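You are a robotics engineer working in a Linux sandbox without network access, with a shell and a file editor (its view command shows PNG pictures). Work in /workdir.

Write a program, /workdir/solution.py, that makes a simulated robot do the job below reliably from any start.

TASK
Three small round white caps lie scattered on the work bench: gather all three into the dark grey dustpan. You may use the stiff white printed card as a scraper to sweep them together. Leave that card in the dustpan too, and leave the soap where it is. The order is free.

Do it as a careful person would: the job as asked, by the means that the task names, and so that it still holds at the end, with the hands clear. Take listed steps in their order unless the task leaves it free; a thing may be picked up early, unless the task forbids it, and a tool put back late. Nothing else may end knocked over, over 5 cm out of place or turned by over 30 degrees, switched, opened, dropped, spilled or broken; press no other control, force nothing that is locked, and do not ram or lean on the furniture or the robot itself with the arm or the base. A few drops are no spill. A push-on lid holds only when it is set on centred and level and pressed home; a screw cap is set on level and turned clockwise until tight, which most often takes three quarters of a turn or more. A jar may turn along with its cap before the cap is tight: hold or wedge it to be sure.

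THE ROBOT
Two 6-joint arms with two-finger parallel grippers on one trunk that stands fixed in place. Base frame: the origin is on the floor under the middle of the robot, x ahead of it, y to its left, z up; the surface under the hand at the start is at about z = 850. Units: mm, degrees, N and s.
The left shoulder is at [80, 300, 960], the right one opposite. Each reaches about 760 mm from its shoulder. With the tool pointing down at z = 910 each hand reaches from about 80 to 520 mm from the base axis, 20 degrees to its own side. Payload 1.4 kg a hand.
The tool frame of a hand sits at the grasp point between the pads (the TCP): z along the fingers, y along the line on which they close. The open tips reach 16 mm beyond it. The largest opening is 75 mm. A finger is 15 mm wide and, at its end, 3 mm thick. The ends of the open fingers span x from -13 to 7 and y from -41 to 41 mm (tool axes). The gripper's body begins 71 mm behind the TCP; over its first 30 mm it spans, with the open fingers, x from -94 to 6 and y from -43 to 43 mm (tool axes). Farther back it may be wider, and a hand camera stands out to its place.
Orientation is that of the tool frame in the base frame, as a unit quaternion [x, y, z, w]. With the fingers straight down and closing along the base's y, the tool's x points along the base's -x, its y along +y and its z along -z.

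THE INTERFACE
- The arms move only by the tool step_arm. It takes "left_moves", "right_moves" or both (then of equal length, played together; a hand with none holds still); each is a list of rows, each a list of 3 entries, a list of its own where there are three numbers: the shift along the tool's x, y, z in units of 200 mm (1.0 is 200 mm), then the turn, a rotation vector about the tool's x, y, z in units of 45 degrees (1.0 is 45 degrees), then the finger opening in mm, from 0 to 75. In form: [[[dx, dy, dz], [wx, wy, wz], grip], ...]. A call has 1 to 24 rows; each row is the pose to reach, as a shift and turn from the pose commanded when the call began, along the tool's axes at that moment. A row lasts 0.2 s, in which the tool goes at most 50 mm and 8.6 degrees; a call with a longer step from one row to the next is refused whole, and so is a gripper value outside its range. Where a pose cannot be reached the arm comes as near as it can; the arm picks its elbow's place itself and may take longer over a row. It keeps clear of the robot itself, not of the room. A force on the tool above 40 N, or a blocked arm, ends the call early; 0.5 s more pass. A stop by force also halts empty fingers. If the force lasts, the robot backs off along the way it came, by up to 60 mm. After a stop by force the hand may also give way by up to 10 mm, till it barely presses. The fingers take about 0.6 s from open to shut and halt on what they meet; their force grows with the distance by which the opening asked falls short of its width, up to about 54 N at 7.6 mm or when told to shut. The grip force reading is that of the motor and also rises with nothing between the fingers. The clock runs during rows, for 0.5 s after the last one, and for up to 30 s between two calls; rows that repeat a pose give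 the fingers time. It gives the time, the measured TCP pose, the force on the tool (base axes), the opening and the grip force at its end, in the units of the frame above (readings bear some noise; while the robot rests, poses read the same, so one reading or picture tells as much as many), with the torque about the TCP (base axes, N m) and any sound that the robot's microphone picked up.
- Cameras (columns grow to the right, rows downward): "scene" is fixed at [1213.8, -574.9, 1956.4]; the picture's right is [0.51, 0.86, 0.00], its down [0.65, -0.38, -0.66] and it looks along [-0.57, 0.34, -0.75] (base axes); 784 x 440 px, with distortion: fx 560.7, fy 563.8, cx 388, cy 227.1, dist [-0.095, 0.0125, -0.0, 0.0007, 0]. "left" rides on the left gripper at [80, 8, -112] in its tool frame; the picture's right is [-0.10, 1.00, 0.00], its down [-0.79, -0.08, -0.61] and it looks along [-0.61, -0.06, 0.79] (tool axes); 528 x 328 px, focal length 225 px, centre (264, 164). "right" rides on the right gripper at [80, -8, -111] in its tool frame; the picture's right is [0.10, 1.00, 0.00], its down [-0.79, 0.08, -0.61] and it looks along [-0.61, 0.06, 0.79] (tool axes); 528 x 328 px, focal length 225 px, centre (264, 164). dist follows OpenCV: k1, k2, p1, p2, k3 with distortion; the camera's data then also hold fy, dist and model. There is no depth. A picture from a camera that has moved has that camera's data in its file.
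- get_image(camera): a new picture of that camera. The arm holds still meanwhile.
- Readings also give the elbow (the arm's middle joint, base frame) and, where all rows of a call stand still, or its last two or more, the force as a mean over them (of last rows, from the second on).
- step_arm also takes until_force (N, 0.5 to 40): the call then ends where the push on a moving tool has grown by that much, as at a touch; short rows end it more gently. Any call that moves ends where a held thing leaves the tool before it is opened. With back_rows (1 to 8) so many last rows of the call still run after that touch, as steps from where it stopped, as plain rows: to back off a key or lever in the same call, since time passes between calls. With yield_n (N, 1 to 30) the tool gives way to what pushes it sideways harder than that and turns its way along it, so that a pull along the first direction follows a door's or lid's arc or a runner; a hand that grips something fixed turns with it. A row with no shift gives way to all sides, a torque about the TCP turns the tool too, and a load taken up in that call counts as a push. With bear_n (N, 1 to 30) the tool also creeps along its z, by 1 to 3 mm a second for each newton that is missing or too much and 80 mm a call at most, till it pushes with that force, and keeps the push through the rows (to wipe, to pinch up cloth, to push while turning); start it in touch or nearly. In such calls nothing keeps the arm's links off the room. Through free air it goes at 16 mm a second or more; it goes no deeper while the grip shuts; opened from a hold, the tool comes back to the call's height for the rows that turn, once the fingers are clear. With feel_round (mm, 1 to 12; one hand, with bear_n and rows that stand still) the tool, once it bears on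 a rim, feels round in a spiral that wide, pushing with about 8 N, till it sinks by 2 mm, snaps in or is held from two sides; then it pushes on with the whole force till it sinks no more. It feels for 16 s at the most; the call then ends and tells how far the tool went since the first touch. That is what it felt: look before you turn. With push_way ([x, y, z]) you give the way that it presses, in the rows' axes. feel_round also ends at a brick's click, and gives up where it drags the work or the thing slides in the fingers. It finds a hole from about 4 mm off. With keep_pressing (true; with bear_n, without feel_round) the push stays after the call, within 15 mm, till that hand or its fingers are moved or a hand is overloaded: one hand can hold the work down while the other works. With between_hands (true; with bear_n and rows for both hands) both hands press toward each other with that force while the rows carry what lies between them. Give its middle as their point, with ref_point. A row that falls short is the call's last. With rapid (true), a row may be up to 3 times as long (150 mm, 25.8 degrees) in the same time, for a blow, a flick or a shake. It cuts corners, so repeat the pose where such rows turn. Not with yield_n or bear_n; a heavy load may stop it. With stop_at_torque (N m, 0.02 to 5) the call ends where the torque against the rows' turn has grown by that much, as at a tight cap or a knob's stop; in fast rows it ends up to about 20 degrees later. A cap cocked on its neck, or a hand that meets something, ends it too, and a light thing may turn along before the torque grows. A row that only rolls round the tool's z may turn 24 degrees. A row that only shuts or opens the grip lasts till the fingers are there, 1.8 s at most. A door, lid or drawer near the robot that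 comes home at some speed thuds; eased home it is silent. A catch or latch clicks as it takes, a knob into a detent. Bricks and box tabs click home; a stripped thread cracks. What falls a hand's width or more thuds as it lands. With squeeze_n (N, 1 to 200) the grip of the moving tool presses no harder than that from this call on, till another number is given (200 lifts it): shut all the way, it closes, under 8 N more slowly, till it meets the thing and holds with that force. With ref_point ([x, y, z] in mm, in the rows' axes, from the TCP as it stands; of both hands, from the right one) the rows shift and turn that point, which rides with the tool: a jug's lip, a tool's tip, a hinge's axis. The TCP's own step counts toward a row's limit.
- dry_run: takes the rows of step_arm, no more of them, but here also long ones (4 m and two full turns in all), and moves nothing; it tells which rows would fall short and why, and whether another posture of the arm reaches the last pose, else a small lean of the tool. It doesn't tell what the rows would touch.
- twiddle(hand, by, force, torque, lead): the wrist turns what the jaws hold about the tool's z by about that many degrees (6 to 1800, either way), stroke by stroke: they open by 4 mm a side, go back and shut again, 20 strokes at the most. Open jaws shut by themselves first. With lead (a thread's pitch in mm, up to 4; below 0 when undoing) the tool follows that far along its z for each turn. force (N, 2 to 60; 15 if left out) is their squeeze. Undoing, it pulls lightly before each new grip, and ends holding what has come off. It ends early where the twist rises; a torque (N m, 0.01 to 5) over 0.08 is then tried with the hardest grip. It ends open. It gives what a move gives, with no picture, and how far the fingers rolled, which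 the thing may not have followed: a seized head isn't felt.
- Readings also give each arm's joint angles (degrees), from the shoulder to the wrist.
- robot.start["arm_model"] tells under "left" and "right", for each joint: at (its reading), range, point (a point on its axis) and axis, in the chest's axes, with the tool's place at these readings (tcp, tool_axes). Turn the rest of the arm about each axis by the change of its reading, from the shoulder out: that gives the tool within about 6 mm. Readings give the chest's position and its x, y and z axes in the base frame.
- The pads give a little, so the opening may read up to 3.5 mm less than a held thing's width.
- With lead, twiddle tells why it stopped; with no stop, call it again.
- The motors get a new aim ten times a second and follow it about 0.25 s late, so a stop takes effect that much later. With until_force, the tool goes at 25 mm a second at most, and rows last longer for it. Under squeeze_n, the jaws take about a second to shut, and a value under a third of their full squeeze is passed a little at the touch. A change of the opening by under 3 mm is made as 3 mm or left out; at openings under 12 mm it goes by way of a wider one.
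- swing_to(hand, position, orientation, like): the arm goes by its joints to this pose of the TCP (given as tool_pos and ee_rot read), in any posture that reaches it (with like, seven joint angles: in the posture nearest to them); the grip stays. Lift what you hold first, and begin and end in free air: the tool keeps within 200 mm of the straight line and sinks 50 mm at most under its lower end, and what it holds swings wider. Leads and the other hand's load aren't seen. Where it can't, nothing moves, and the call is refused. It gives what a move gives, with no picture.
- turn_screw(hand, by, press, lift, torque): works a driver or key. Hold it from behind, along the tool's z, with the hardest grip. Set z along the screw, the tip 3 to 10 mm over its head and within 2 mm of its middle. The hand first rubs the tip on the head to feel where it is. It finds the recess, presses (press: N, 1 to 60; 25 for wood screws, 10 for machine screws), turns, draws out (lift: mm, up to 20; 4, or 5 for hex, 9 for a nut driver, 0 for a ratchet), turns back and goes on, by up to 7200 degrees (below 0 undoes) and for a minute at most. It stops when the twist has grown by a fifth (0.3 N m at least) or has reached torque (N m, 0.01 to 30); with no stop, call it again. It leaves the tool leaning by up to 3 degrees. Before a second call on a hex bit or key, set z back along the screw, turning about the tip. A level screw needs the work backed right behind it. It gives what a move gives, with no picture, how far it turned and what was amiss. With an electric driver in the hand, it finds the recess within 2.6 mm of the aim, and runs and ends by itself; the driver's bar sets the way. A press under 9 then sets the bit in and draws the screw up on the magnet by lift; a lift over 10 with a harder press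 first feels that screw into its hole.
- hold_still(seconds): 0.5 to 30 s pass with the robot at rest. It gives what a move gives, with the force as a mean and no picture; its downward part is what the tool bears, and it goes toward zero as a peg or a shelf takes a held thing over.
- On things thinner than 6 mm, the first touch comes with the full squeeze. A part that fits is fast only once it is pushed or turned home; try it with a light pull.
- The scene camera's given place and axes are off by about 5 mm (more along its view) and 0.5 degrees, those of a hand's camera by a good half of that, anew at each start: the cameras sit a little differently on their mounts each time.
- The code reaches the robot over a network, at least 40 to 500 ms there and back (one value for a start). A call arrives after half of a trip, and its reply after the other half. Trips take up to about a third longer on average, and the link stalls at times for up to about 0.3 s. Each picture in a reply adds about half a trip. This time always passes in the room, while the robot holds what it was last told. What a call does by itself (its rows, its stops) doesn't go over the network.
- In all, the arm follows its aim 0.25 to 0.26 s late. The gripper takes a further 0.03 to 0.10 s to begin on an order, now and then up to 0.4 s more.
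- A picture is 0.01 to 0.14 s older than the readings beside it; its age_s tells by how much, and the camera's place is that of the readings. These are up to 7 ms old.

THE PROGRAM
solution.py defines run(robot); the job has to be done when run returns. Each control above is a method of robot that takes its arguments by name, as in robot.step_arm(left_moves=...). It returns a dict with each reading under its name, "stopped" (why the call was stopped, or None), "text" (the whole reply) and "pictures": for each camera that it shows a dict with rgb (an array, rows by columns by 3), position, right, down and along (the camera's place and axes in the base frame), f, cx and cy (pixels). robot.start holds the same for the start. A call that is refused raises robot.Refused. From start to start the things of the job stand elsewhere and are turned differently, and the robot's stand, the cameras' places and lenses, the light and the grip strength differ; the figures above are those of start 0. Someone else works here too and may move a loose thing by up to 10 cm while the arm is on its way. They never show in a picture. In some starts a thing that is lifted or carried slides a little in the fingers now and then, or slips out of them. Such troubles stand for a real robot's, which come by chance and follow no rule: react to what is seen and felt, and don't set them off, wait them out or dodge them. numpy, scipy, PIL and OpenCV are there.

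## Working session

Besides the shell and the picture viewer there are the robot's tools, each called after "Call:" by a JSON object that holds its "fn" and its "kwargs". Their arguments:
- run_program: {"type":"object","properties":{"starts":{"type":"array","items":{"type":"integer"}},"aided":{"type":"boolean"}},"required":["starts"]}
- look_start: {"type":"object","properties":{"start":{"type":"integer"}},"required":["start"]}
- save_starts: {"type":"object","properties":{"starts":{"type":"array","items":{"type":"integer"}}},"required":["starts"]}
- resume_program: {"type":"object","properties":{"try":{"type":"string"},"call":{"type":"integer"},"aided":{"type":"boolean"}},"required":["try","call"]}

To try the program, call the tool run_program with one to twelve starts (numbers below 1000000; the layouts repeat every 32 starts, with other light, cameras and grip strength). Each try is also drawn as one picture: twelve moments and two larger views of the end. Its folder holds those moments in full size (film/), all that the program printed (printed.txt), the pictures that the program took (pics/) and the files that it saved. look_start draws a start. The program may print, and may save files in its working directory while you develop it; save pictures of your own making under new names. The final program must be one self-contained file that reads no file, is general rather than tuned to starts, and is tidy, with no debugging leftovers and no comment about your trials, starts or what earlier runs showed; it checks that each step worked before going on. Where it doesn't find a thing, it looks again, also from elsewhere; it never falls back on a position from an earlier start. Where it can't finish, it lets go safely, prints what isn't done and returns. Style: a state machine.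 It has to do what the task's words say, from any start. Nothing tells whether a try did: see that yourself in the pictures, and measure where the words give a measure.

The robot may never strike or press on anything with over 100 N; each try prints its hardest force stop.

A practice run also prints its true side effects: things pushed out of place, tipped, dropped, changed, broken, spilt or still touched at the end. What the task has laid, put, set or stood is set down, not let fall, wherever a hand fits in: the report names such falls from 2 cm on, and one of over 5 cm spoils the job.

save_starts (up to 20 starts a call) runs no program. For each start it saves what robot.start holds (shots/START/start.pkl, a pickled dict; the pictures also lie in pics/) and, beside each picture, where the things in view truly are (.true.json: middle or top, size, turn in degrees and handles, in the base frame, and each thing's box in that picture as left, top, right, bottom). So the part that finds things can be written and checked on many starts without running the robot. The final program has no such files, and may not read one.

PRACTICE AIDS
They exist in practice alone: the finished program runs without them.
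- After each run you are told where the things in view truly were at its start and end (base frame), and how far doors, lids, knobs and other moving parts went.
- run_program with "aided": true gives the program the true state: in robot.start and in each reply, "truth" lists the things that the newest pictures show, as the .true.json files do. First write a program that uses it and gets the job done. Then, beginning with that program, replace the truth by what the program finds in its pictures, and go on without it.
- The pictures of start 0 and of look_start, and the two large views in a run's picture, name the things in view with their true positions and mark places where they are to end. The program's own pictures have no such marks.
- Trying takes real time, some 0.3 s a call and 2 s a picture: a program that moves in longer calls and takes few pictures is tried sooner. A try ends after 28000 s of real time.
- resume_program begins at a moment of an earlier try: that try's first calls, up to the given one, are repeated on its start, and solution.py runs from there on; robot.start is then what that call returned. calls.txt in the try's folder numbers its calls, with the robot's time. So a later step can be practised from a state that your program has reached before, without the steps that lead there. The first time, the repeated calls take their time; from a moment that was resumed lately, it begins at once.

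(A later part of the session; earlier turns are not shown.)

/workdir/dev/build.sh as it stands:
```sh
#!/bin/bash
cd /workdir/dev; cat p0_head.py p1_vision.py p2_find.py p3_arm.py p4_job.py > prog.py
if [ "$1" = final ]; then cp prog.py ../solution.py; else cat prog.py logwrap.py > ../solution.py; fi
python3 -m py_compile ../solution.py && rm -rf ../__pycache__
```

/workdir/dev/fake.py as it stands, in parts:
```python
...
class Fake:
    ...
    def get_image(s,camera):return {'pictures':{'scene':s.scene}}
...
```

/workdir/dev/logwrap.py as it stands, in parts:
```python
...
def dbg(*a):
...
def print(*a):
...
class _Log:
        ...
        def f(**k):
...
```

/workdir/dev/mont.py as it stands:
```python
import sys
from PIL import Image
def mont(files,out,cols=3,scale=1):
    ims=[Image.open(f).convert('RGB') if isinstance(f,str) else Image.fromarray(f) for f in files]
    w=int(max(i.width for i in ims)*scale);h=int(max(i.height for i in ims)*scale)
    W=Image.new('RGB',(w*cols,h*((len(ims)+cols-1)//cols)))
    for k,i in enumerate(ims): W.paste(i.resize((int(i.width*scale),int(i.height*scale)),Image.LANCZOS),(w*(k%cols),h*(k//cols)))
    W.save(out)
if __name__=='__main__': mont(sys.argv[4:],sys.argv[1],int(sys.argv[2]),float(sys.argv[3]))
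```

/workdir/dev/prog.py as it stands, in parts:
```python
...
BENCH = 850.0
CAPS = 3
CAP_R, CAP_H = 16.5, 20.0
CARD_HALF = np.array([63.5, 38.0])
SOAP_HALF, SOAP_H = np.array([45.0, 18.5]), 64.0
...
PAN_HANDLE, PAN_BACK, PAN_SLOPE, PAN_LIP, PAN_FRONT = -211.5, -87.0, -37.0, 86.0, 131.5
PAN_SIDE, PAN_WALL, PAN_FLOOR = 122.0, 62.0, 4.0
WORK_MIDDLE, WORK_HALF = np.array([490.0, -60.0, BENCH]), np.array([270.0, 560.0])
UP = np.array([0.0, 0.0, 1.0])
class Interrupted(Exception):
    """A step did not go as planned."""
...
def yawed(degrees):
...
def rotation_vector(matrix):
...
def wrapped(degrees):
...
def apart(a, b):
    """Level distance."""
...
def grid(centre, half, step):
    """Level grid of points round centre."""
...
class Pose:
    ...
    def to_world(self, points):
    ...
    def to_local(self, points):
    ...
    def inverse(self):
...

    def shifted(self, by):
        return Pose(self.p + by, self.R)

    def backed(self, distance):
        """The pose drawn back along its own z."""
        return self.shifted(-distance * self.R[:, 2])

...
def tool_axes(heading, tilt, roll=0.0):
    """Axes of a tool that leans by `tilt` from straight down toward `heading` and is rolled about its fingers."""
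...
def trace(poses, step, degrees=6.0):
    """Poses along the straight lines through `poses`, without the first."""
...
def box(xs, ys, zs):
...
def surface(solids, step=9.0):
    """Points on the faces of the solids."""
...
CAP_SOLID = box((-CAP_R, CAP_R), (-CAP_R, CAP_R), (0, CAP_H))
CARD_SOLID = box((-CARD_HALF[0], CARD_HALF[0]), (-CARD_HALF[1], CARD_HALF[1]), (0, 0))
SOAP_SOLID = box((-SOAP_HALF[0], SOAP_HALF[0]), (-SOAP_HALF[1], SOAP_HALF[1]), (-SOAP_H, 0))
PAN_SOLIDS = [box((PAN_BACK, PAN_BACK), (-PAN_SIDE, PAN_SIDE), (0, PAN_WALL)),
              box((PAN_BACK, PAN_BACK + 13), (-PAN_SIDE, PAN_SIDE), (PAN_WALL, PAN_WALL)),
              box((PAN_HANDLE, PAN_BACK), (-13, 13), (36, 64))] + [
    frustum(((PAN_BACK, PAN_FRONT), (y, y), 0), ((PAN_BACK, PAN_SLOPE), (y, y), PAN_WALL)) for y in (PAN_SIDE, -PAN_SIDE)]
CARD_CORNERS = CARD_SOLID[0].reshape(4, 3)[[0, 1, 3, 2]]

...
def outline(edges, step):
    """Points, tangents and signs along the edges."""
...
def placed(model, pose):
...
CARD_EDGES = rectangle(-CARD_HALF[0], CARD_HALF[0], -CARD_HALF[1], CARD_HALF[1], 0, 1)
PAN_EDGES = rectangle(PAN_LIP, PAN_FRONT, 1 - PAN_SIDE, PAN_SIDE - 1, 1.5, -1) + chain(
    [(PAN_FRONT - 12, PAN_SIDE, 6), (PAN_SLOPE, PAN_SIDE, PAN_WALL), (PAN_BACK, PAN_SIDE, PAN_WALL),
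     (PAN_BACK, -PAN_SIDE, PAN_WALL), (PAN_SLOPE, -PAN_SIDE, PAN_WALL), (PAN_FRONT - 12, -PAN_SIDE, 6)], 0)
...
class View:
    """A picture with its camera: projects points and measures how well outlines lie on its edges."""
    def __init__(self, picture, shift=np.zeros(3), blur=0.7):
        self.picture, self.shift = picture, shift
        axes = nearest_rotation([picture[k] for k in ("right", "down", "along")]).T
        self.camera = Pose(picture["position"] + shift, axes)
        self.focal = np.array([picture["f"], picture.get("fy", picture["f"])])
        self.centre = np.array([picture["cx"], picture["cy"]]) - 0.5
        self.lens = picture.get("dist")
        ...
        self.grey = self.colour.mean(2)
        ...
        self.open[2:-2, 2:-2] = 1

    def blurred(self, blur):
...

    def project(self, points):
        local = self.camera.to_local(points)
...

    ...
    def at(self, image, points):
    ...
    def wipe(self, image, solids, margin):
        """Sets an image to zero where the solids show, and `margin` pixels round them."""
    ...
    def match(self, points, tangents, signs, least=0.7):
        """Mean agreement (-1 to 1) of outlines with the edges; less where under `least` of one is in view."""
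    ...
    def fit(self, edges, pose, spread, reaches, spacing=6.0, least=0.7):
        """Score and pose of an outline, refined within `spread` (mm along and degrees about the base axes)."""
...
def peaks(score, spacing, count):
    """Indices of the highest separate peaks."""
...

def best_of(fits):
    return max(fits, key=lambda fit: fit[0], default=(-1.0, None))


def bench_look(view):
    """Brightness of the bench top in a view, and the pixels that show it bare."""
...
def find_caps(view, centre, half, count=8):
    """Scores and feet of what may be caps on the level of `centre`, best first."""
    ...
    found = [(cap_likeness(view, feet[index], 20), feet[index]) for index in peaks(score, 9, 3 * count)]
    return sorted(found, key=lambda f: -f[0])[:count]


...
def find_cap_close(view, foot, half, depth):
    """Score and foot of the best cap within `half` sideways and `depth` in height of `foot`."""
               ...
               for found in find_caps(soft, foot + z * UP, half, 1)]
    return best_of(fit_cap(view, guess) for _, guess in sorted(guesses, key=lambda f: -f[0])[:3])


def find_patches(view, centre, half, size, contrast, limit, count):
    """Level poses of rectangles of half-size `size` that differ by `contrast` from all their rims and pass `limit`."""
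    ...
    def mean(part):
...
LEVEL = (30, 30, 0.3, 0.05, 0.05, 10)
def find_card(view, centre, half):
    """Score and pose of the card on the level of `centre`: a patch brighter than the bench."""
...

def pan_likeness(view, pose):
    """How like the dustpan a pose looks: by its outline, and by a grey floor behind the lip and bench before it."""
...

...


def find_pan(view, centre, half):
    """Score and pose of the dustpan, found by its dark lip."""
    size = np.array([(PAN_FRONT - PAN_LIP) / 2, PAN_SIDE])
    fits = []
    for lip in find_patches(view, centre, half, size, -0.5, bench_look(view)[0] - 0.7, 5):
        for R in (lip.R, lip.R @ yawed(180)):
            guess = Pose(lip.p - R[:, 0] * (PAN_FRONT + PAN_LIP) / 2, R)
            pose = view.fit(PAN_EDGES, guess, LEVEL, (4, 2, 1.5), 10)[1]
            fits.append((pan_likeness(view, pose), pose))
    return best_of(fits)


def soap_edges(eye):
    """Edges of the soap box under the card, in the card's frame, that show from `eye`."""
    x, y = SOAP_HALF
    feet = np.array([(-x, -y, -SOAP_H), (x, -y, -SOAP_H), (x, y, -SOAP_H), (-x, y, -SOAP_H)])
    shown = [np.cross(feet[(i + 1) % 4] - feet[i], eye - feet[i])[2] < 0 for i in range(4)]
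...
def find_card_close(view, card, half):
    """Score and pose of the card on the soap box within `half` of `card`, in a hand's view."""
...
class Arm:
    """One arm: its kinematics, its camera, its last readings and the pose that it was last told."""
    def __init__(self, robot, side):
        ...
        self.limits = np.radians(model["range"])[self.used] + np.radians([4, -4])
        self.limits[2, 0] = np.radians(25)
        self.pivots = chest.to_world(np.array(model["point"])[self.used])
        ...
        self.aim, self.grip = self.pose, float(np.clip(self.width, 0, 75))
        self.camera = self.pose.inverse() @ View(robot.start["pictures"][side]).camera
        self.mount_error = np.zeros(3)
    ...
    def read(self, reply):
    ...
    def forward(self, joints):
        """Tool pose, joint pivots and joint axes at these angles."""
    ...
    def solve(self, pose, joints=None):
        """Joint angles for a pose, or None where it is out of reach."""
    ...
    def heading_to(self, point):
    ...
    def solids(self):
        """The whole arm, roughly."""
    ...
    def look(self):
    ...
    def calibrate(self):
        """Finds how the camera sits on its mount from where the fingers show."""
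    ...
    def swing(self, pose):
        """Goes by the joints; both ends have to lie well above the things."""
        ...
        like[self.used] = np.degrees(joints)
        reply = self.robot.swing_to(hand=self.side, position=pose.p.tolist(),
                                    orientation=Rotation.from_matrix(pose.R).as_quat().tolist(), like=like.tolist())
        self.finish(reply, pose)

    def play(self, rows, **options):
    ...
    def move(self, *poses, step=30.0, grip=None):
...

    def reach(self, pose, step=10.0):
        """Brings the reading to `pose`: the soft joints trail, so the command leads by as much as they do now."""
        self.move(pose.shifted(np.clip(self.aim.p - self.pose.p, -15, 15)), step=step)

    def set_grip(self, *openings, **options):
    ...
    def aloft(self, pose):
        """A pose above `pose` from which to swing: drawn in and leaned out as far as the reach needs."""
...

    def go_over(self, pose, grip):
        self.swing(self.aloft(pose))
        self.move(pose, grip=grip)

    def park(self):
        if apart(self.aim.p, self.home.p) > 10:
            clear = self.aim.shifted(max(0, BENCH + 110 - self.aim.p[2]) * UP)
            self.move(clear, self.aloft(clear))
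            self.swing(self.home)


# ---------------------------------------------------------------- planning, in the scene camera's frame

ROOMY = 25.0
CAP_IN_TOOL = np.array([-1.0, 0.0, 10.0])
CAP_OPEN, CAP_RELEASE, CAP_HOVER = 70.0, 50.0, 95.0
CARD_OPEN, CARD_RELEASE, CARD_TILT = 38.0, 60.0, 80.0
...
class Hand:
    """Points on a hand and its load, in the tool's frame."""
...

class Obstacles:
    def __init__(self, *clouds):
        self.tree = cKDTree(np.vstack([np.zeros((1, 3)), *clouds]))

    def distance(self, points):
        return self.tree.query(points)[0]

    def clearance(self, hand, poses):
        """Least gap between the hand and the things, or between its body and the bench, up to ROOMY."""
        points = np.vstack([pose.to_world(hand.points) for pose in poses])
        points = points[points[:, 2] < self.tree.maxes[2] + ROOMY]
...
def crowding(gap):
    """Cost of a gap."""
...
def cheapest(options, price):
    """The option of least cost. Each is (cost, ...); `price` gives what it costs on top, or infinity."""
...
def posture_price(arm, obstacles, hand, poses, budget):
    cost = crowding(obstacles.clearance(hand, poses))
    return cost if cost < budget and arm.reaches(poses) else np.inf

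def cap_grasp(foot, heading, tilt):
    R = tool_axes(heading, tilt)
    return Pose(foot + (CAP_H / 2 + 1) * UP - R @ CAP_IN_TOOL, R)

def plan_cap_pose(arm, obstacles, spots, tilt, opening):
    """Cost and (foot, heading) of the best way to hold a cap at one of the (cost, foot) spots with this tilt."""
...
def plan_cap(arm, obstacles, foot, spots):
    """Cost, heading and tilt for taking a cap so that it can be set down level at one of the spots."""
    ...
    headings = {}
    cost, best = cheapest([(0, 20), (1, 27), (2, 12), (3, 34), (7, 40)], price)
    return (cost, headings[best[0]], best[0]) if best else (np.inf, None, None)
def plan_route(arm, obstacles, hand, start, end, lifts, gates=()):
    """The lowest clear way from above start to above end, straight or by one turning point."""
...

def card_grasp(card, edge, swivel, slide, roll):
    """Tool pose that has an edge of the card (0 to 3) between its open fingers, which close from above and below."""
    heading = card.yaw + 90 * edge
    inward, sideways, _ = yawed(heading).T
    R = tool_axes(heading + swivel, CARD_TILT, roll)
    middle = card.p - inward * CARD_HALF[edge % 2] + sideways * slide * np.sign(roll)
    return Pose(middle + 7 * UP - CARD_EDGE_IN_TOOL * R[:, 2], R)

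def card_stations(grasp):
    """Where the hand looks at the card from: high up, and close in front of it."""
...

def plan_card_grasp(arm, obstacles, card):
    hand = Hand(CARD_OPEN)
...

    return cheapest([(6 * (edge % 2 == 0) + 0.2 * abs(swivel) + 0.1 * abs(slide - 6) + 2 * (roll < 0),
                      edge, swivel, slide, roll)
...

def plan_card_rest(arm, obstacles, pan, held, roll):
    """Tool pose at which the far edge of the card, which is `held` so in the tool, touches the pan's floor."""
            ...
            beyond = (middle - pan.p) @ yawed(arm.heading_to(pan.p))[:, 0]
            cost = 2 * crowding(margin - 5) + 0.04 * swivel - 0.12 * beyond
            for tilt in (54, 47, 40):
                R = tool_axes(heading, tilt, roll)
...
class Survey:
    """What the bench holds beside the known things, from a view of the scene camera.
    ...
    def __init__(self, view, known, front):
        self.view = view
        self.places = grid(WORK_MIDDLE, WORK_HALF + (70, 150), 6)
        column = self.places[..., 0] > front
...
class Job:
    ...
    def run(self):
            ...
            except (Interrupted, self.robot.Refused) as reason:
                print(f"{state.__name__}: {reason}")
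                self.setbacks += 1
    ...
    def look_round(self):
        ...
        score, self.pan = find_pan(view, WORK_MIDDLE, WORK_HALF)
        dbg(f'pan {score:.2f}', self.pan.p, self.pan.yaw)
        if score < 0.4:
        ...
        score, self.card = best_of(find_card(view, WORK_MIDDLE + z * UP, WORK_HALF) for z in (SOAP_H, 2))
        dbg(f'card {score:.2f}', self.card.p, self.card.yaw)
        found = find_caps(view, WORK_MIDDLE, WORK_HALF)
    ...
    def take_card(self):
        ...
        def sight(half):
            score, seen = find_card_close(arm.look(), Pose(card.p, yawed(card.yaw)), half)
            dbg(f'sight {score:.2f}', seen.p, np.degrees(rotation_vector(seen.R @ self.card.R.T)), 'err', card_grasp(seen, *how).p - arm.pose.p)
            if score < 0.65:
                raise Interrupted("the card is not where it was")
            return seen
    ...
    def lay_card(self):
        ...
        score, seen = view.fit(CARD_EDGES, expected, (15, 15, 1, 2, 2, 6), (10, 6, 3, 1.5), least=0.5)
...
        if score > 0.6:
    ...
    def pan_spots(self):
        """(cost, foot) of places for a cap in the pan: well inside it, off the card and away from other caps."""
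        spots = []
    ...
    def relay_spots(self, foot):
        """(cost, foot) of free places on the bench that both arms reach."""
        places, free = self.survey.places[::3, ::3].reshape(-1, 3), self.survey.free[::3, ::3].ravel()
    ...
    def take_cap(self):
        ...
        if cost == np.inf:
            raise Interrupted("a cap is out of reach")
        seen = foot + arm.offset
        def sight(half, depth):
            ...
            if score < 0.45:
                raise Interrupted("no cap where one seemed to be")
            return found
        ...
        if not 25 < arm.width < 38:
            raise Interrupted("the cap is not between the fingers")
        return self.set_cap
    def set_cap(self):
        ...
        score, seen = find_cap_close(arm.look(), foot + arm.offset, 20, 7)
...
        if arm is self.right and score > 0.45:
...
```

```bash
cd /workdir/dev; cat > t2.py <<'E'
from prog import *
from common import *
L=pickle.load(open('../runs/010_start14/log.pkl','rb'))
for i in (76,78,85,87,89): 
    print(i,L[i][2]['text'][-700:].replace('\n',' | ') if i==78 else '',L[i][2]['left_joint angles'],L[i][2]['left_tool_pos'],np.array(L[i][1]['left_moves'][-1][0])*200,len(L[i][1]['left_moves']))
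    p=L[i+1][2]['pictures']['left'];print('   ',np.array(p['position']),p.get('age_s'),p['along'])
E
python3 t2.py
```

```text
76  [21.6, 44.2, 0.0, 49.4, 60.5, 100.3, 21.1] [548.8, 121.3, 959.1] [27.1  3.  36.9] 3
    [ 425.7  126.8 1020.1] 0.035 [ 0.9 -0.  -0.4]
78 019, 0.968, -0.002, 0.25] | left_ft_force: [-8.4, 2.5, -0.8] | left_torque: [-0.02, -0.08, 0.05] | left_gripper_width: 70.1 | left_gripper_force: 0.0 | left_joint angles: [20.4, 64.8, 0.0, 20.7, 67.2, 100.0, 20.3] | left_elbow: [302.9, 210.0, 1073.1] | right_tool_pos: [164.7, -481.8, 999.5] | right_ee_rot: [0.502, 0.865, -0.002, 0.001] | right_ft_force: [-1.2, 3.1, -1.8] | right_torque: [-0.05, 0.01, -0.03] | right_gripper_width: 50.2 | right_gripper_force: 0.1 | right_joint angles: [-60.0, -4.1, 0.0, 104.0, 79.8, 90.2, 0.3] | right_elbow: [61.1, -301.1, 1222.9] | left joints allow a turn about the tool's z of: [0.0, -100.0] | chest position: [0.1, 0.0, 960.2] | chest axes: [[1.0, 0.0, 0.0], [0.0, 1.0, 0.0], [0.0, 0.0, 1.0]] [20.4, 64.8, 0.0, 20.7, 67.2, 100.0, 20.3] [600.9, 113.3, 919.2] [-25.  -10.6  67.4] 6
    [474.3 118.8 972.1] 0.036 [ 0.9 -0.  -0.4]
85  [21.6, 44.1, 0.0, 50.0, 60.4, 100.3, 21.1] [547.6, 121.9, 957.8] [27.1  3.  36.9] 3
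    [ 424.8  127.2 1019.1] 0.035 [ 0.9 -0.  -0.4]
87  [20.5, 68.3, 0.0, 15.6, 71.6, 100.2, 20.2] [594.2, 115.7, 908.0] [-24.9 -10.4  68. ] 6
    [472.8 119.4 972.1] 0.025 [ 0.9 -0.  -0.4]
89  [20.4, 69.0, 0.0, 15.4, 70.0, 100.2, 20.2] [600.1, 114.4, 903.4] [-6.7 -3.9 40.1] 7
    [477.2 118.4 965. ] 0.048 [ 0.9 -0.  -0.4]
```

```bash
cd /workdir/dev; python3 - <<'E'
s=open('p2_find.py').read()
i=s.index('def find_pan(');j=s.index('def soap_edges')
s=s[:i]+'''def find_pan(view, centre, half):
    """Score and pose of the dustpan. Its dark lip may run on into other dark things, so it is slid along each find."""
    size = np.array([(PAN_FRONT - PAN_LIP) / 2, PAN_SIDE])
    soft, model, guesses = view.blurred(1.5), outline(PAN_EDGES, 10), []
    for lip in find_patches(view, centre, half, size, -0.5, bench_look(view)[0] - 0.7, 6):
        for yaw in (0, 180):
            poses = [lip @ Pose([0, slide, 0], yawed(yaw + skew)) @ Pose([shift - (PAN_FRONT + PAN_LIP) / 2, 0, 0])
                     for slide in range(-120, 121, 8) for skew in (-3, 0, 3) for shift in (-6, 0, 6)]
            points, tangents, _ = zip(*(placed(model, pose) for pose in poses))
            score = soft.match(np.array(points), np.array(tangents), model[2], 0.6)
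            guesses += [(score[index], poses[index[0]]) for index in peaks(score, 27, 2)]
    fits = [view.fit(PAN_EDGES, guess, LEVEL, (3, 2, 1.5), 10)[1] for _, guess in ranked(guesses)[:6]]
    return best_of((pan_likeness(view, pose), pose) for pose in fits)


'''+s[j:]
s=s.replace("return sorted(found, key=lambda f: -f[0])[:count]","return ranked(found)[:count]").replace("sorted(guesses, key=lambda f: -f[0])[:3]","ranked(guesses)[:3]")
open('p2_find.py','w').write(s)
s=open('p1_vision.py').read()
s=s.replace('''def best_of(fits):''','''def ranked(fits):
    return sorted(fits, key=lambda fit: -fit[0])


def best_of(fits):''')
open('p1_vision.py','w').write(s)
E
./build.sh
cat > scenes.py <<'E'
# all scene views of logged runs, masked like the program does
from prog import *
from common import *
class Fake:
    Refused=KeyError
    def __init__(s,start):s.start=start
def scenes(run):
    L=pickle.load(open(run+'/log.pkl','rb'));r=Fake(L[0][2]);arms=[Arm(r,'left'),Arm(r,'right')]
    for i,(n,k,d) in enumerate(L):
        if 'time_s' in d:
            for a in arms:a.read(d)
        if n=='get_image' and k['camera']=='scene':
            v=View(d['pictures']['scene']);v.wipe(v.open,arms[0].solids()+arms[1].solids(),1)
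            yield i,v,{o['name']:o for o in d.get('truth',[])}
E
cat > t3.py <<'E'
from scenes import *
for run in sorted(glob.glob('../runs/00[789]*')+glob.glob('../runs/01*')):
    out=[];first=None
    for n,(i,v,T) in enumerate(scenes(run)):
        if n not in(0,1,2,4):continue
        t=time.time();s,p=find_pan(v,WORK_MIDDLE,WORK_HALF);t=time.time()-t
        first=first or p
        o=T.get('dustpan');e=apart(p.p,o['centre']+40*yawed(o['yaw'])[:,0]) if o else -apart(p.p,first.p)
        vis=v.at(v.open,p.to_world(outline(PAN_EDGES,10)[0])).mean()
        out.append(f'{s:.2f} e{e:.0f} v{vis:.2f}')
    print(run[8:],first.p[:2],' | '.join(out),f'{t:.1f}s')
E
python3 t3.py
```

```text
007_start0 [ 489.3 -341.2] 0.98 e20 v1.00 | 0.66 e21 v0.91 | 0.98 e20 v1.00 | 0.98 e20 v1.00 1.2s
008_start1 [ 494.9 -249.4] 0.90 e6 v1.00 | 0.60 e39 v0.95 | 0.85 e4 v1.00 | 0.86 e4 v1.00 1.1s
008_start2 [ 501.  -148.6] 0.79 e11 v1.00 | 0.83 e8 v0.86 | 0.79 e10 v1.00 | 0.79 e10 v1.00 1.1s
008_start3 [ 482.8 -163.5] 0.82 e7 v1.00 | 0.59 e25 v0.87 | 0.83 e7 v1.00 | 0.83 e7 v1.00 1.1s
008_start8 [ 522.  -257.9] 0.93 e15 v1.00 | 1.02 e14 v0.80 | 0.92 e15 v1.00 | 0.92 e15 v1.00 1.1s
009_start10 [ 470.1 -371.4] 0.97 e10 v1.00 | 0.43 e905 v1.00 | 0.98 e9 v1.00 | 0.95 e10 v1.00 1.1s
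009_start11 [ 504.2 -319.5] 0.70 e4 v1.00 | 0.86 e4 v0.87 | 0.71 e4 v1.00 | 0.72 e4 v1.00 1.1s
009_start13 [ 512.7 -290.2] 0.81 e6 v1.00 | 0.51 e272 v0.58 | 0.78 e6 v1.00 | 0.76 e5 v1.00 1.1s
009_start15 [ 555.  -315.4] 0.81 e6 v1.00 | 0.92 e6 v0.91 | 0.85 e7 v1.00 | 0.84 e6 v1.00 1.1s
009_start4 [ 445.9 -252.8] 0.77 e15 v1.00 | 0.77 e13 v0.94 | 0.76 e14 v1.00 | 0.77 e14 v1.00 1.1s
009_start6 [ 526.1 -336.9] 0.77 e15 v1.00 | 0.62 e34 v0.97 | 0.77 e14 v1.00 | 0.77 e13 v1.00 1.1s
009_start7 [ 469.  -222.2] 0.98 e15 v1.00 | 0.31 e281 v0.49 | 0.98 e15 v1.00 | 0.98 e15 v1.00 1.1s
009_start9 [ 433.2 -262.2] 0.81 e13 v1.00 | 0.21 e250 v0.46 | 0.82 e13 v1.00 | 0.81 e13 v1.00 1.1s
010_start12 [ 513.  -266.6] 0.74 e-0 v1.00 | 0.82 e-0 v0.91 | 0.74 e-0 v1.00 | 0.74 e-0 v1.00 1.1s
010_start14 [ 490.4 -308.8] 0.97 e-0 v1.00 | 0.75 e-0 v0.90 | 0.92 e-0 v1.00 | 0.96 e-34 v1.00 1.2s
010_start16 [ 483.7 -283.7] 0.81 e-0 v1.00 | 0.92 e-0 v0.83 | 0.78 e-1 v1.00 | 0.81 e-0 v1.00 1.2s
010_start17 [ 558.6 -338.9] 0.83 e-0 v1.00 | 0.85 e-2 v0.97 | 0.81 e-0 v1.00 | 0.80 e-3 v1.00 1.1s
010_start18 [ 465.4 -246.7] 0.83 e-0 v1.00 | 0.83 e-2 v0.87 | 0.81 e-1 v1.00 | 0.81 e-1 v1.00 1.1s
010_start24 [ 451.8 -270.2] 0.74 e-0 v1.00 | 0.40 e-635 v0.90 | 0.73 e-3 v1.00 | 0.71 e-6 v1.00 1.1s
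```

```bash
cd /workdir/dev; python3 - <<'E'
s=open('p3_arm.py').read()
s=s.replace("self.limits[2, 0] = np.radians(25)","self.limits[2, 0] = np.radians(30)")
s=s.replace('''        reply = self.robot.swing_to(hand=self.side, position=pose.p.tolist(),
                                    orientation=Rotation.from_matrix(pose.R).as_quat().tolist(), like=like.tolist())
        self.finish(reply, pose)
''','''        try:
            self.finish(self.robot.swing_to(hand=self.side, position=pose.p.tolist(), like=like.tolist(),
                                            orientation=Rotation.from_matrix(pose.R).as_quat().tolist()), pose)
        except self.robot.Refused:
            way = [self.forward(angles)[0] for angles in np.linspace(self.joints, joints, 6)[1:-1]]
            self.move(*[via.shifted(max(0, BENCH + 130 - via.p[2]) * UP) for via in way], pose, step=40)
''')
s=s.replace('''    def reach(self, pose, step=10.0):
        """Brings the reading to `pose`: the soft joints trail, so the command leads by as much as they do now."""
        self.move(pose.shifted(np.clip(self.aim.p - self.pose.p, -15, 15)), step=step)
''','''    def reach(self, pose, step, run_up=0.0):
        """Brings the reading to `pose`: the soft joints trail, so the command leads by as much as they do now.

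        Their friction swallows small corrections; a run-up lets the tool come from the same side again."""
        aim = pose.shifted(np.clip(self.aim.p - self.pose.p, -18, 18))
        self.move(*[aim.backed(run_up)] * (run_up > 0), aim, step=step)

    def shifts_offset(self, seen, known):
        """Takes the offset from a thing that both cameras saw; tells whether it changed by much."""
        before, self.offset = self.offset, seen - known
        return apart(before, self.offset) > 20
''')
s=s.replace('''    def park(self):
        if apart(self.aim.p, self.home.p) > 10:
''','''    def overlook(self, target):
        """A view of `target` from high above, in the scene camera's frame."""
        heading = self.heading_to(target)
        target = target + self.offset - max(0, apart(target, self.pivots[0]) - 590) * yawed(heading)[:, 0]
        eye = self.camera.to_world(-340 * np.array([0, -0.37, 0.93]))
        poses = [Pose(target - R @ (2 * self.camera.p - eye), R) for R in (tool_axes(heading, t) for t in range(5, 35, 5))]
        self.rise()
        self.swing(next((pose for pose in poses if self.solve(pose) is not None), poses[-1]))
        self.set_grip(75, 75)
        return self.look().shifted(-self.offset)

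    def rise(self):
        if self.aim.p[2] < BENCH + 145:
''')
s=s.replace('''            self.move(clear, self.aloft(clear))
            self.swing(self.home)
''','''            self.move(clear, self.aloft(clear))

    def park(self):
        if np.linalg.norm(self.aim.p - self.home.p) > 10:
            self.rise()
            self.swing(self.home)
''')
s=s.replace('''        eye = self.camera.to_world(-340 * np.array([0, -0.37, 0.93]))
        poses = [Pose(target - R @ (2 * self.camera.p - eye), R) for R in (tool_axes(heading, t) for t in range(5, 35, 5))]
''','''        focus = self.camera.to_world([0, -125, 315])
        poses = [Pose(target - R @ focus, R) for R in (tool_axes(heading, tilt) for tilt in range(5, 35, 5))]
''')
s=s.replace('''class Obstacles:
    def __init__(self, *clouds):
        self.tree = cKDTree(np.vstack([np.zeros((1, 3)), *clouds]))
''','''class Obstacles:
    """Points to keep clear of, and tool poses at which something has gone wrong."""

    def __init__(self, points, snags):
        self.tree, self.snags = cKDTree(points), snags

    def snagged(self, poses):
        return sum(any(np.linalg.norm(pose.p - snag.p) < 25 and np.trace(pose.R.T @ snag.R) > 2.95 for pose in poses)
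                   for snag in self.snags)
''')
s=s.replace("cost = crowding(obstacles.clearance(hand, poses))\n","cost = crowding(obstacles.clearance(hand, poses)) + 12 * obstacles.snagged(poses)\n")
s=s.replace("(CAP_H / 2 + 1) * UP","(CAP_H / 2 + 2.5) * UP")
s=s.replace("(3, 34), (7, 40)]","(3, 34), (7, 40), (14, 46)]")
s=s.replace('''            cost = 2 * crowding(margin - 5) + 0.04 * swivel - 0.12 * beyond
''','''            cost = 2 * crowding(margin - 5) + 0.04 * swivel - 0.12 * beyond + 20 * sum(
                (np.abs(Pose(middle, level @ held.R).to_local(foot)[:2]) < CARD_HALF + CAP_R).all() for foot in caps)
''').replace("def plan_card_rest(arm, obstacles, pan, held, roll):","def plan_card_rest(arm, obstacles, pan, caps, held, roll):")
s=s.replace('''def plan_card_grasp(''','''def card_in_tool(tool, card, edge, swivel, slide, roll):
    """How the card will sit in the tool once the fingers have closed on it and turned it into their plane."""
    error = tool.to_local(card_grasp(card, edge, swivel, slide, roll).p)
    level = Pose(card_grasp(card, edge, swivel, slide, roll).p, tool_axes(card.yaw + 90 * edge + swivel, 90, roll))
    return Pose((level.to_local(card.p) + error) * (1, 0, 1), level.R.T @ yawed(card.yaw))


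def plan_card_grasp(''')
s=s.replace("        self.view = view\n        self.places = grid(WORK","        self.places = grid(WORK")
s=s.replace('''    def distance(self, points):
        return self.tree.query(points)[0]

''','')
open('p3_arm.py','w').write(s)

s=open('p1_vision.py').read()
s=s.replace('''    def project(self, points):''','''    def shifted(self, by):
        view = View(self.picture, self.shift + by)
        view.open = self.open
        return view

    def project(self, points):''')
open('p1_vision.py','w').write(s)

s=open('p2_find.py').read()
s=s.replace('''def pan_likeness(''','''def soap_shows(view, card):
    """Whether something stands where the soap box would be under the card."""
    shown = view.open.copy()
    view.wipe(shown, [card.to_world(CARD_SOLID)], 2)
    points = card.to_world(surface([SOAP_SOLID * (0.85, 0.7, 0.9)], 5))
    points = points[view.at(shown, points) > 0.9]
    return len(points) < 10 or view.at(bench_look(view)[1], points).mean() < 0.3


def pan_likeness(''')
open('p2_find.py','w').write(s)
E
cat > p4_job.py <<'E'


# ---------------------------------------------------------------- the job

SURE, LIKELY, REMEMBERED = 0.6, 0.35, 0.4
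LOOKOUTS = [np.array([x, y, BENCH]) for y in (-330, -40, 250) for x in (400, 570)]
MOST_SETBACKS, MOST_SEARCHES, MOST_STEPS = 10, 2, 200


def in_pan(pan, point):
    x, y, _ = pan.to_local(point)
    return PAN_BACK < x < PAN_LIP and abs(y) < PAN_SIDE


class Job:
    """A state machine: each state is a method that returns the next one. Places are in the scene camera's frame."""

    def __init__(self, robot):
        self.robot = robot
        self.left, self.right = Arm(robot, "left"), Arm(robot, "right")
        self.arm = self.right
        self.view = self.survey = self.pan = self.card = None
        self.front = np.inf
        # [score, foot] of what may be caps; where caps were set down; where a close look found none.
        self.finds, self.stowed, self.relayed, self.misses = [], [], [], []
        self.lookouts, self.snags = [], []
        # The load: "card" or "cap", its pose in the tool, how it was taken, and the way it has come, as the arm reads it.
        self.load, self.held, self.how, self.way = None, None, None, []
        self.setbacks = self.searches = 0

    def run(self):
        state = self.prepare
        for _ in range(MOST_STEPS):
            if state is None or self.setbacks > MOST_SETBACKS:
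                break
            dbg('STATE', state.__name__)
            try:
                state = state()
            except (Interrupted, self.robot.Refused) as reason:
                print(f"{state.__name__}: {reason}")
                self.setbacks += 1
                state = self.recover
        self.finish()

    # ------------------------------------------------------------ what is known

    def scene(self):
        view = View(self.robot.get_image(camera="scene")["pictures"]["scene"])
        view.wipe(view.open, self.left.solids() + self.right.solids(), 1)
        return view

    def take_in(self, view, centre, half):
        """Adds what a view shows round `centre` to what is known."""
        if self.pan is None:
            score, pan = find_pan(view, centre, half)
            dbg(f'pan {score:.2f}', pan and pan.p, pan and pan.yaw)
            self.pan = pan if score > SURE else None
        if self.pan is not None and self.card is None:
            score, card = find_card(view, centre + PAN_FLOOR / 2 * UP, half)
            if card is not None and not in_pan(self.pan, card.p):
                raised = find_card(view, centre + SOAP_H * UP, half)
                if raised[0] > score - 0.2 and soap_shows(view, raised[1]):
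                    score, card = raised
            dbg(f'card {score:.2f}', card and card.p, card and card.yaw)
            self.card = card if score > 0.5 else None
        found = find_caps(view, centre, half)
        dbg('caps', [(round(float(s), 2), f[:2].round().tolist()) for s, f in found if s > .3])
        self.add_finds((score - 0.15 * sum(apart(foot, miss) < 20 for miss in self.misses), foot) for score, foot in found)

    def add_finds(self, found):
        """Finds from different views at one place make each other surer."""
        earlier = list(self.finds)
        for score, foot in found:
            if score > LIKELY:
                same = min(earlier, key=lambda find: apart(find[1], foot), default=None)
                if same is not None and apart(same[1], foot) < 35:
                    same[0] += (1 - same[0]) * score
                    earlier = [find for find in earlier if find is not same]
                else:
                    self.finds.append([score, foot])

    def caps(self, inside, least=SURE):
        """Feet of the caps in or outside the pan."""
        return [foot for score, foot in ranked(self.finds)[:CAPS] if score >= least and in_pan(self.pan, foot) == inside]

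    def caps_in_pan(self):
        return self.caps(True) + [self.pan.to_world(local) for local in self.stowed]

    def card_on_soap(self):
        return self.card is not None and self.card.p[2] > BENCH + SOAP_H / 2

    def obstacles(self, but=None):
        solids = [self.pan.to_world(s) for s in PAN_SOLIDS]
        solids += [CAP_SOLID + foot for foot in self.caps(False) + self.caps_in_pan() if foot is not but]
        if self.card_on_soap() and self.card is not but:
            solids += [self.card.to_world(s) for s in (CARD_SOLID, SOAP_SOLID)]
        return Obstacles(np.vstack([surface(solids, 7), self.survey.clutter]), self.snags)

    def pan_has_moved(self, view):
        """Checks the pan's place, and follows it with what lies in it."""
        score, pan = find_pan(view, self.pan.p, 300)
        dbg(f'pan check {score:.2f} {pan_likeness(view, self.pan):.2f}', pan and pan.p - self.pan.p)
        if score < max(SURE, pan_likeness(view, self.pan) + 0.1) or apart(pan.p, self.pan.p) < 10:
            return False
        change = pan @ self.pan.inverse()
        self.finds = [[score, change.to_world(foot) if in_pan(self.pan, foot) else foot] for score, foot in self.finds]
        if self.card is not None and in_pan(self.pan, self.card.p):
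            self.card = change @ self.card
        self.pan = pan
        return True

    def pan_spots(self):
        """(cost, foot) of places for a cap in the pan: well inside it, off the card and away from other caps."""
        spots, others = [], self.caps_in_pan()
        for local in grid([-5, 0, PAN_FLOOR], (51, 85), 17).reshape(-1, 3):
            foot = self.pan.to_world(local)
            wall = min(local[0] - PAN_BACK, PAN_LIP - 8 - local[0], PAN_SIDE - abs(local[1])) - CAP_R
            cap = min([apart(foot, other) for other in others], default=np.inf) - 2 * CAP_R
            card = ROOMY if self.card is None else (np.abs(self.card.to_local(foot)[:2]) - CARD_HALF).max() - CAP_R
            if cap > 10:
                spots.append((crowding(wall) + crowding(cap) + 0.4 * crowding(max(card + 8, 0)), foot))
        return sorted(spots, key=lambda spot: spot[0])[:25]

    def relay_spots(self, foot):
        """(cost, foot) of free places on the bench that both arms reach."""
        places, free = self.survey.places[::3, ::3].reshape(-1, 3), self.survey.free[::3, ::3].ravel()
        stretch = np.maximum(apart(places, self.right.pivots[0]), apart(places, self.left.pivots[0]))
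        cost = 0.15 * np.maximum(stretch - 470, 0) + 0.6 * np.maximum(52 - free, 0) + 0.02 * apart(places, foot)
        return [(cost[i], places[i]) for i in np.argsort(cost + 1e3 * (free < 30))[:12] if free[i] >= 30]

    # ------------------------------------------------------------ shared moves

    def use(self, arm):
        (self.left if arm is self.right else self.right).park()
        self.arm = arm
        return arm

    def carry(self, route):
        route = [pose.shifted(self.arm.offset) for pose in route]
        self.way += trace([self.arm.aim] + route, 25)
        self.arm.move(route[0], step=12)
        self.arm.move(*route[1:], step=25)

    def lower(self, rest, press):
        """Sets the load down, and checks that the hand has got there."""
        arm = self.arm
        rest = rest.shifted(arm.offset)
        arm.move(rest.shifted(18 * UP), step=12)
        arm.reach(rest.shifted(-press * UP), step=6)
        dbg('down', arm.pose.p - rest.p, 'width', arm.width)
        if apart(arm.pose.p, rest.p) > 14 or arm.pose.p[2] > rest.p[2] + 14:
            raise Interrupted("something is in the way")

    def let_go(self):
        arm, load, self.load = self.arm, self.load, None
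        if load == "card":
            arm.set_grip(12, 20, 28, 36, 44, 52, CARD_RELEASE)
            arm.move(arm.aim.shifted(-30 * arm.aim.R[:, 2] * (1, 1, 0) + 4 * UP), step=6)
        else:
            arm.set_grip(38, 44, CAP_RELEASE)
            arm.move(arm.aim.backed(20).shifted(16 * UP), arm.aim.backed(70).shifted(16 * UP), step=15)

    def card_in_hand(self, view):
        """Score of the card in the fingers, and by how much the scene camera sees it off its place there."""
        expected = (self.arm.pose @ self.held).shifted(-self.arm.offset)
        score, seen = view.fit(CARD_EDGES, expected, (15, 15, 1, 2, 2, 6), (10, 6, 3, 1.5), least=0.5)
        dbg(f'held {score:.2f}', seen.p - expected.p, np.degrees(rotation_vector(seen.R @ expected.R.T)))
        return score, seen.p - expected.p

    def still_holds(self):
        if self.load == "card":
            view = self.scene()
            lying = best_of(find_card(view, WORK_MIDDLE + z * UP, WORK_HALF) for z in (0, SOAP_H))[0]
            return lying < 0.5 or self.card_in_hand(view)[0] > lying - 0.2
        self.arm.set_grip(0, 0)
        return self.arm.width > CAP_H / 2

    # ------------------------------------------------------------ states

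    def prepare(self):
        for arm in (self.right, self.left):
            self.arm = arm
            arm.park()
            arm.calibrate()
            dbg('mount', arm.mount_error)
        return self.look_round

    def look_round(self):
        for arm in (self.right, self.left):
            arm.park()
        self.view, self.pan, self.card, self.finds = self.scene(), None, None, []
        self.take_in(self.view, WORK_MIDDLE, WORK_HALF)
        stowed = [] if self.pan is None else [self.pan.to_world(local) for local in self.stowed]
        self.add_finds((REMEMBERED, foot) for foot in stowed + self.relayed)
        self.lookouts = [foot for score, foot in ranked(self.finds) if score < SURE][:3] + LOOKOUTS
        return self.decide

    def search(self):
        if not self.lookouts:
            self.searches += 1
            return self.look_round if self.searches < MOST_SEARCHES else None
        target = self.lookouts.pop(0)
        arm = self.use(self.right if target[1] < 20 else self.left)
        self.take_in(arm.overlook(target), target * (1, 1, 0) + BENCH * UP, (200, 300))
        return self.decide

    def decide(self):
        if self.pan is None or (self.card is None and self.lookouts):
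            return self.search
        loose = self.caps(False)
        known = [self.pan.to_world(s) for s in (PAN_HULL, PAN_SOLIDS[2])] + [CAP_SOLID + foot for foot in loose]
        if self.card_on_soap():
            known += [self.card.to_world(s) for s in (CARD_SOLID, SOAP_SOLID)]
        self.front = min([self.front, self.pan.p[0]] + [foot[0] - 5 for foot in loose])
        self.survey = Survey(self.view, known, self.front)
        if self.card_on_soap():
            return self.take_card
        if loose:
            return self.take_cap
        return self.search if len(self.caps(True)) < CAPS or self.card is None else None

    def take_card(self):
        arm = self.use(self.right)
        how = self.how = plan_card_grasp(arm, self.obstacles(but=self.card), self.card)
        dbg('how', how)
        card = self.card.shifted(arm.offset)

        def sight(half):
            score, seen = find_card_close(arm.look(), Pose(card.p, yawed(card.yaw)), half)
            dbg(f'sight {score:.2f}', seen.p, np.degrees(rotation_vector(seen.R @ self.card.R.T)), 'err', arm.pose.to_local(card_grasp(seen, *how).p))
            if score < 0.6:
                raise Interrupted("the card is not where it was")
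            return seen

        arm.go_over(card_stations(card_grasp(card, *how))[0], 75)
        card = sight(48)
        if arm.shifts_offset(card.p, self.card.p):
            return self.look_round
        arm.move(card_stations(card_grasp(card, *how))[1], grip=CARD_OPEN)
        card = sight(16)
        grasp = card_grasp(card, *how)
        arm.reach(grasp.shifted(-20 * grasp.R[:, 2] * (1, 1, 0)), step=10)
        for attempt in range(5):
            arm.reach(grasp, step=6, run_up=12 * (attempt > 0))
            card = sight(8)
            grasp = card_grasp(card, *how)
            error = np.abs(arm.pose.to_local(grasp.p))
            if (error < (15, 7, 3)).all():
                break
        if (error > (25, 10, 6)).any():
            raise Interrupted("the fingers do not get to the card")
        arm.shifts_offset(card.p, self.card.p)
        self.load, self.held, self.way = "card", card_in_tool(arm.pose, card, *how), [arm.pose]
        arm.set_grip(30, 22, 14, 6, 0, 0, squeeze_n=200)
        arm.move(arm.aim.shifted(40 * UP), step=10)
        score = find_card_close(arm.look(), card, 8)[0]
        dbg(f'left behind {score:.2f}')
        if score > 0.7:
            self.load = None
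            raise Interrupted("the card has stayed on the soap")
        return self.lay_card

    def lay_card(self):
        arm = self.arm

        def pan_has_moved(view):
            view.wipe(view.open, [(arm.pose @ self.held).to_world(CARD_SOLID) - arm.offset], 5)
            return self.pan_has_moved(view)

        pan_has_moved(self.scene())
        obstacles = self.obstacles()
        rest = plan_card_rest(arm, obstacles, self.pan, self.caps_in_pan(), self.held, self.how[-1])
        dbg('rest', self.pan.to_local(rest.p), rest.R[:, 2], 'held', self.held.p)
        hand = Hand(0, self.held.to_world(surface([CARD_SOLID])))
        self.carry(plan_route(arm, obstacles, hand, arm.aim.shifted(-arm.offset), rest, (55, 75, 95)))
        view = self.scene()
        score, off = self.card_in_hand(view)
        if pan_has_moved(view):
            return self.lay_card
        if score > SURE:
            arm.offset = arm.offset - off * (1, 1, 0)
        elif not self.still_holds():
            raise Interrupted("the card is not in the fingers")
        self.lower(rest, 2)
        self.let_go()
        return self.look_round

    def take_cap(self):
        foot = min(self.caps(False), key=lambda foot: apart(foot, self.right.pivots[0]))
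        obstacles = self.obstacles(but=foot)
        direct = plan_cap(self.right, obstacles, foot, self.pan_spots())
        relayed = plan_cap(self.left, obstacles, foot, self.relay_spots(foot))
        near = apart(foot, self.right.pivots[0]) < 560
        arm = self.use(self.right if direct[0] < np.inf and (near or direct[0] < relayed[0] + 5) else self.left)
        cost, heading, tilt = direct if arm is self.right else relayed
        dbg('plan', arm.side, np.array(direct, float), np.array(relayed, float))
        if cost == np.inf:
            self.misses.append(foot)
            raise Interrupted("a cap is out of reach")
        seen = foot + arm.offset

        def sight(half, depth):
            score, found = find_cap_close(arm.look(), seen, half, depth)
            dbg(f'sight {score:.2f}', found, 'err', arm.pose.to_local(cap_grasp(found, heading, tilt).p))
            if score < 0.4:
                self.misses.append(foot)
                raise Interrupted("no cap where one seemed to be")
            return found

        arm.go_over(cap_grasp(seen, heading, tilt).backed(CAP_HOVER), CAP_OPEN)
        seen = sight(50, 21)
        if arm.shifts_offset(seen, foot):
            return self.look_round
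        arm.move(cap_grasp(seen, heading, tilt).backed(36), step=15)
        seen = sight(18, 14)
        for attempt in range(4):
            arm.reach(cap_grasp(seen, heading, tilt), step=8, run_up=20 * (attempt > 0))
            seen = sight(10, 7)
            error = np.abs((cap_grasp(seen, heading, tilt).p - arm.pose.p) @ yawed(heading))
            if (error < (4, 8, 3.5)).all():
                break
        if (error > (8, 13, 8)).any():
            raise Interrupted("the fingers do not get to the cap")
        arm.shifts_offset(seen, foot)
        self.held, self.how, self.way = Pose(arm.pose.to_local(seen) * (1, 0, 1)), (foot, tilt), [arm.pose]
        arm.set_grip(0, 0, squeeze_n=25)
        dbg('width', arm.width)
        if abs(arm.width - 2 * CAP_R) > 6:
            raise Interrupted("the cap is not between the fingers")
        self.load = "cap"
        self.relayed = [place for place in self.relayed if apart(place, foot) > 35]
        self.finds = [find for find in self.finds if find[1] is not foot]
        return self.set_cap

    def set_cap(self):
        arm, (origin, tilt) = self.arm, self.how
        stowing = arm is self.right
        if stowing:
            self.pan_has_moved(self.scene())
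        obstacles = self.obstacles()
        place = plan_cap_pose(arm, obstacles, self.pan_spots() if stowing else self.relay_spots(origin), tilt, CAP_RELEASE)[1]
        if place is None:
            raise Interrupted("no place for the cap is within reach")
        foot, R = place[0], tool_axes(place[1], tilt)
        rest = Pose(foot - R @ self.held.p, R)
        hand = Hand(2 * CAP_R, self.held.p + surface([CAP_SOLID]) @ R)
        gates = self.pan.to_world([(PAN_FRONT + 20, y, 0) for y in (-70, 0, 70)]) if stowing else ()
        route = plan_route(arm, obstacles, hand, arm.pose.shifted(-arm.offset), rest, (26, 48, 70, 90), gates)
        dbg('spot', foot, self.pan.to_local(foot), place[1], 'lift', route[2].p[2] - rest.p[2])
        self.carry(route)
        if stowing and self.pan_has_moved(self.scene()):
            return self.set_cap
        if arm.width < CAP_H / 2:
            raise Interrupted("the cap has slipped out")
        self.lower(rest, 3)
        self.let_go()
        score, seen = find_cap_close(arm.look(), foot + arm.offset, 20, 7)
        dbg(f'set {score:.2f}', seen - foot - arm.offset)
        if score > 0.4:
            self.misses = [miss for miss in self.misses if apart(miss, foot) > 40]
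            if stowing:
                self.stowed.append(self.pan.to_local(foot))
            else:
                self.relayed.append(foot)
        return self.look_round

    def recover(self):
        arm = self.arm
        self.snags.append(arm.aim.shifted(-arm.offset))
        if self.load and self.still_holds():
            return self.put_back
        self.load = None
        if arm.aim.p[2] < BENCH + 90:
            arm.set_grip(*[max(arm.grip, CAP_RELEASE)] * 3)
            arm.move(arm.aim.backed(45), step=12)
        return self.look_round

    def put_back(self):
        """Returns the load by the way that it came."""
        arm = self.arm
        here = int(np.argmin([np.linalg.norm(pose.p - arm.pose.p) for pose in self.way]))
        arm.move(*self.way[here:0:-1], self.way[0].shifted(15 * UP), step=25)
        arm.reach(self.way[0], step=6)
        self.let_go()
        return self.look_round

    def finish(self):
        try:
            if self.load:
                self.put_back()
            for arm in (self.right, self.left):
                arm.park()
        except (Interrupted, self.robot.Refused) as reason:
            print(f"Not done: the hands are not clear ({reason}).")
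        if self.pan is None:
            print("Not done: the dustpan was not found.")
            return
        missing = CAPS - len(self.caps(True))
        card_in = self.card is not None and in_pan(self.pan, self.card.p)
        if missing:
            print(f"Not done: {missing} of the caps not seen in the dustpan.")
        if not card_in:
            print("Not done: the card was not seen in the dustpan.")
        if card_in and not missing:
            print("Done: the three caps and the card lie in the dustpan.")


def run(robot):
    Job(robot).run()
E
python3 - <<'E'
s=open('p0_head.py').read()
s=s.replace("CARD_CORNERS =","PAN_HULL = box((PAN_BACK, PAN_FRONT), (-PAN_SIDE, PAN_SIDE), (0, PAN_WALL))\nCARD_CORNERS =")
open('p0_head.py','w').write(s)
s=open('p3_arm.py').read()
s=s.replace('''    return cheapest([(6 * (edge % 2 == 0)''','''    how = cheapest([(6 * (edge % 2 == 0)''').replace('''                      edge, swivel, slide, roll)
                     for edge, swivel, slide, roll in itertools.product(range(4), (0, 15, -15), (6, -12, 22), (90, -90))
                     if abs(wrapped(card.yaw + 90 * edge + swivel - arm.heading_to(card.p))) < 80], price)[1]
''','''                     edge, swivel, slide, roll)
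                    for edge, swivel, slide, roll in itertools.product(range(4), (0, 15, -15), (6, -12, 22), (90, -90))
                    if abs(wrapped(card.yaw + 90 * edge + swivel - arm.heading_to(card.p))) < 80], price)[1]
    if how is None:
        raise Interrupted("the card is out of reach")
    return how
''')
s=s.replace('''    def go_over(self, pose, grip):
''','''    def go_over(self, pose, grip):
        self.rise()
''')
open('p3_arm.py','w').write(s)
E
./build.sh; python3 -m pyflakes prog.py 2>/dev/null | grep -v dbg | head
```

```text
(no output)
```

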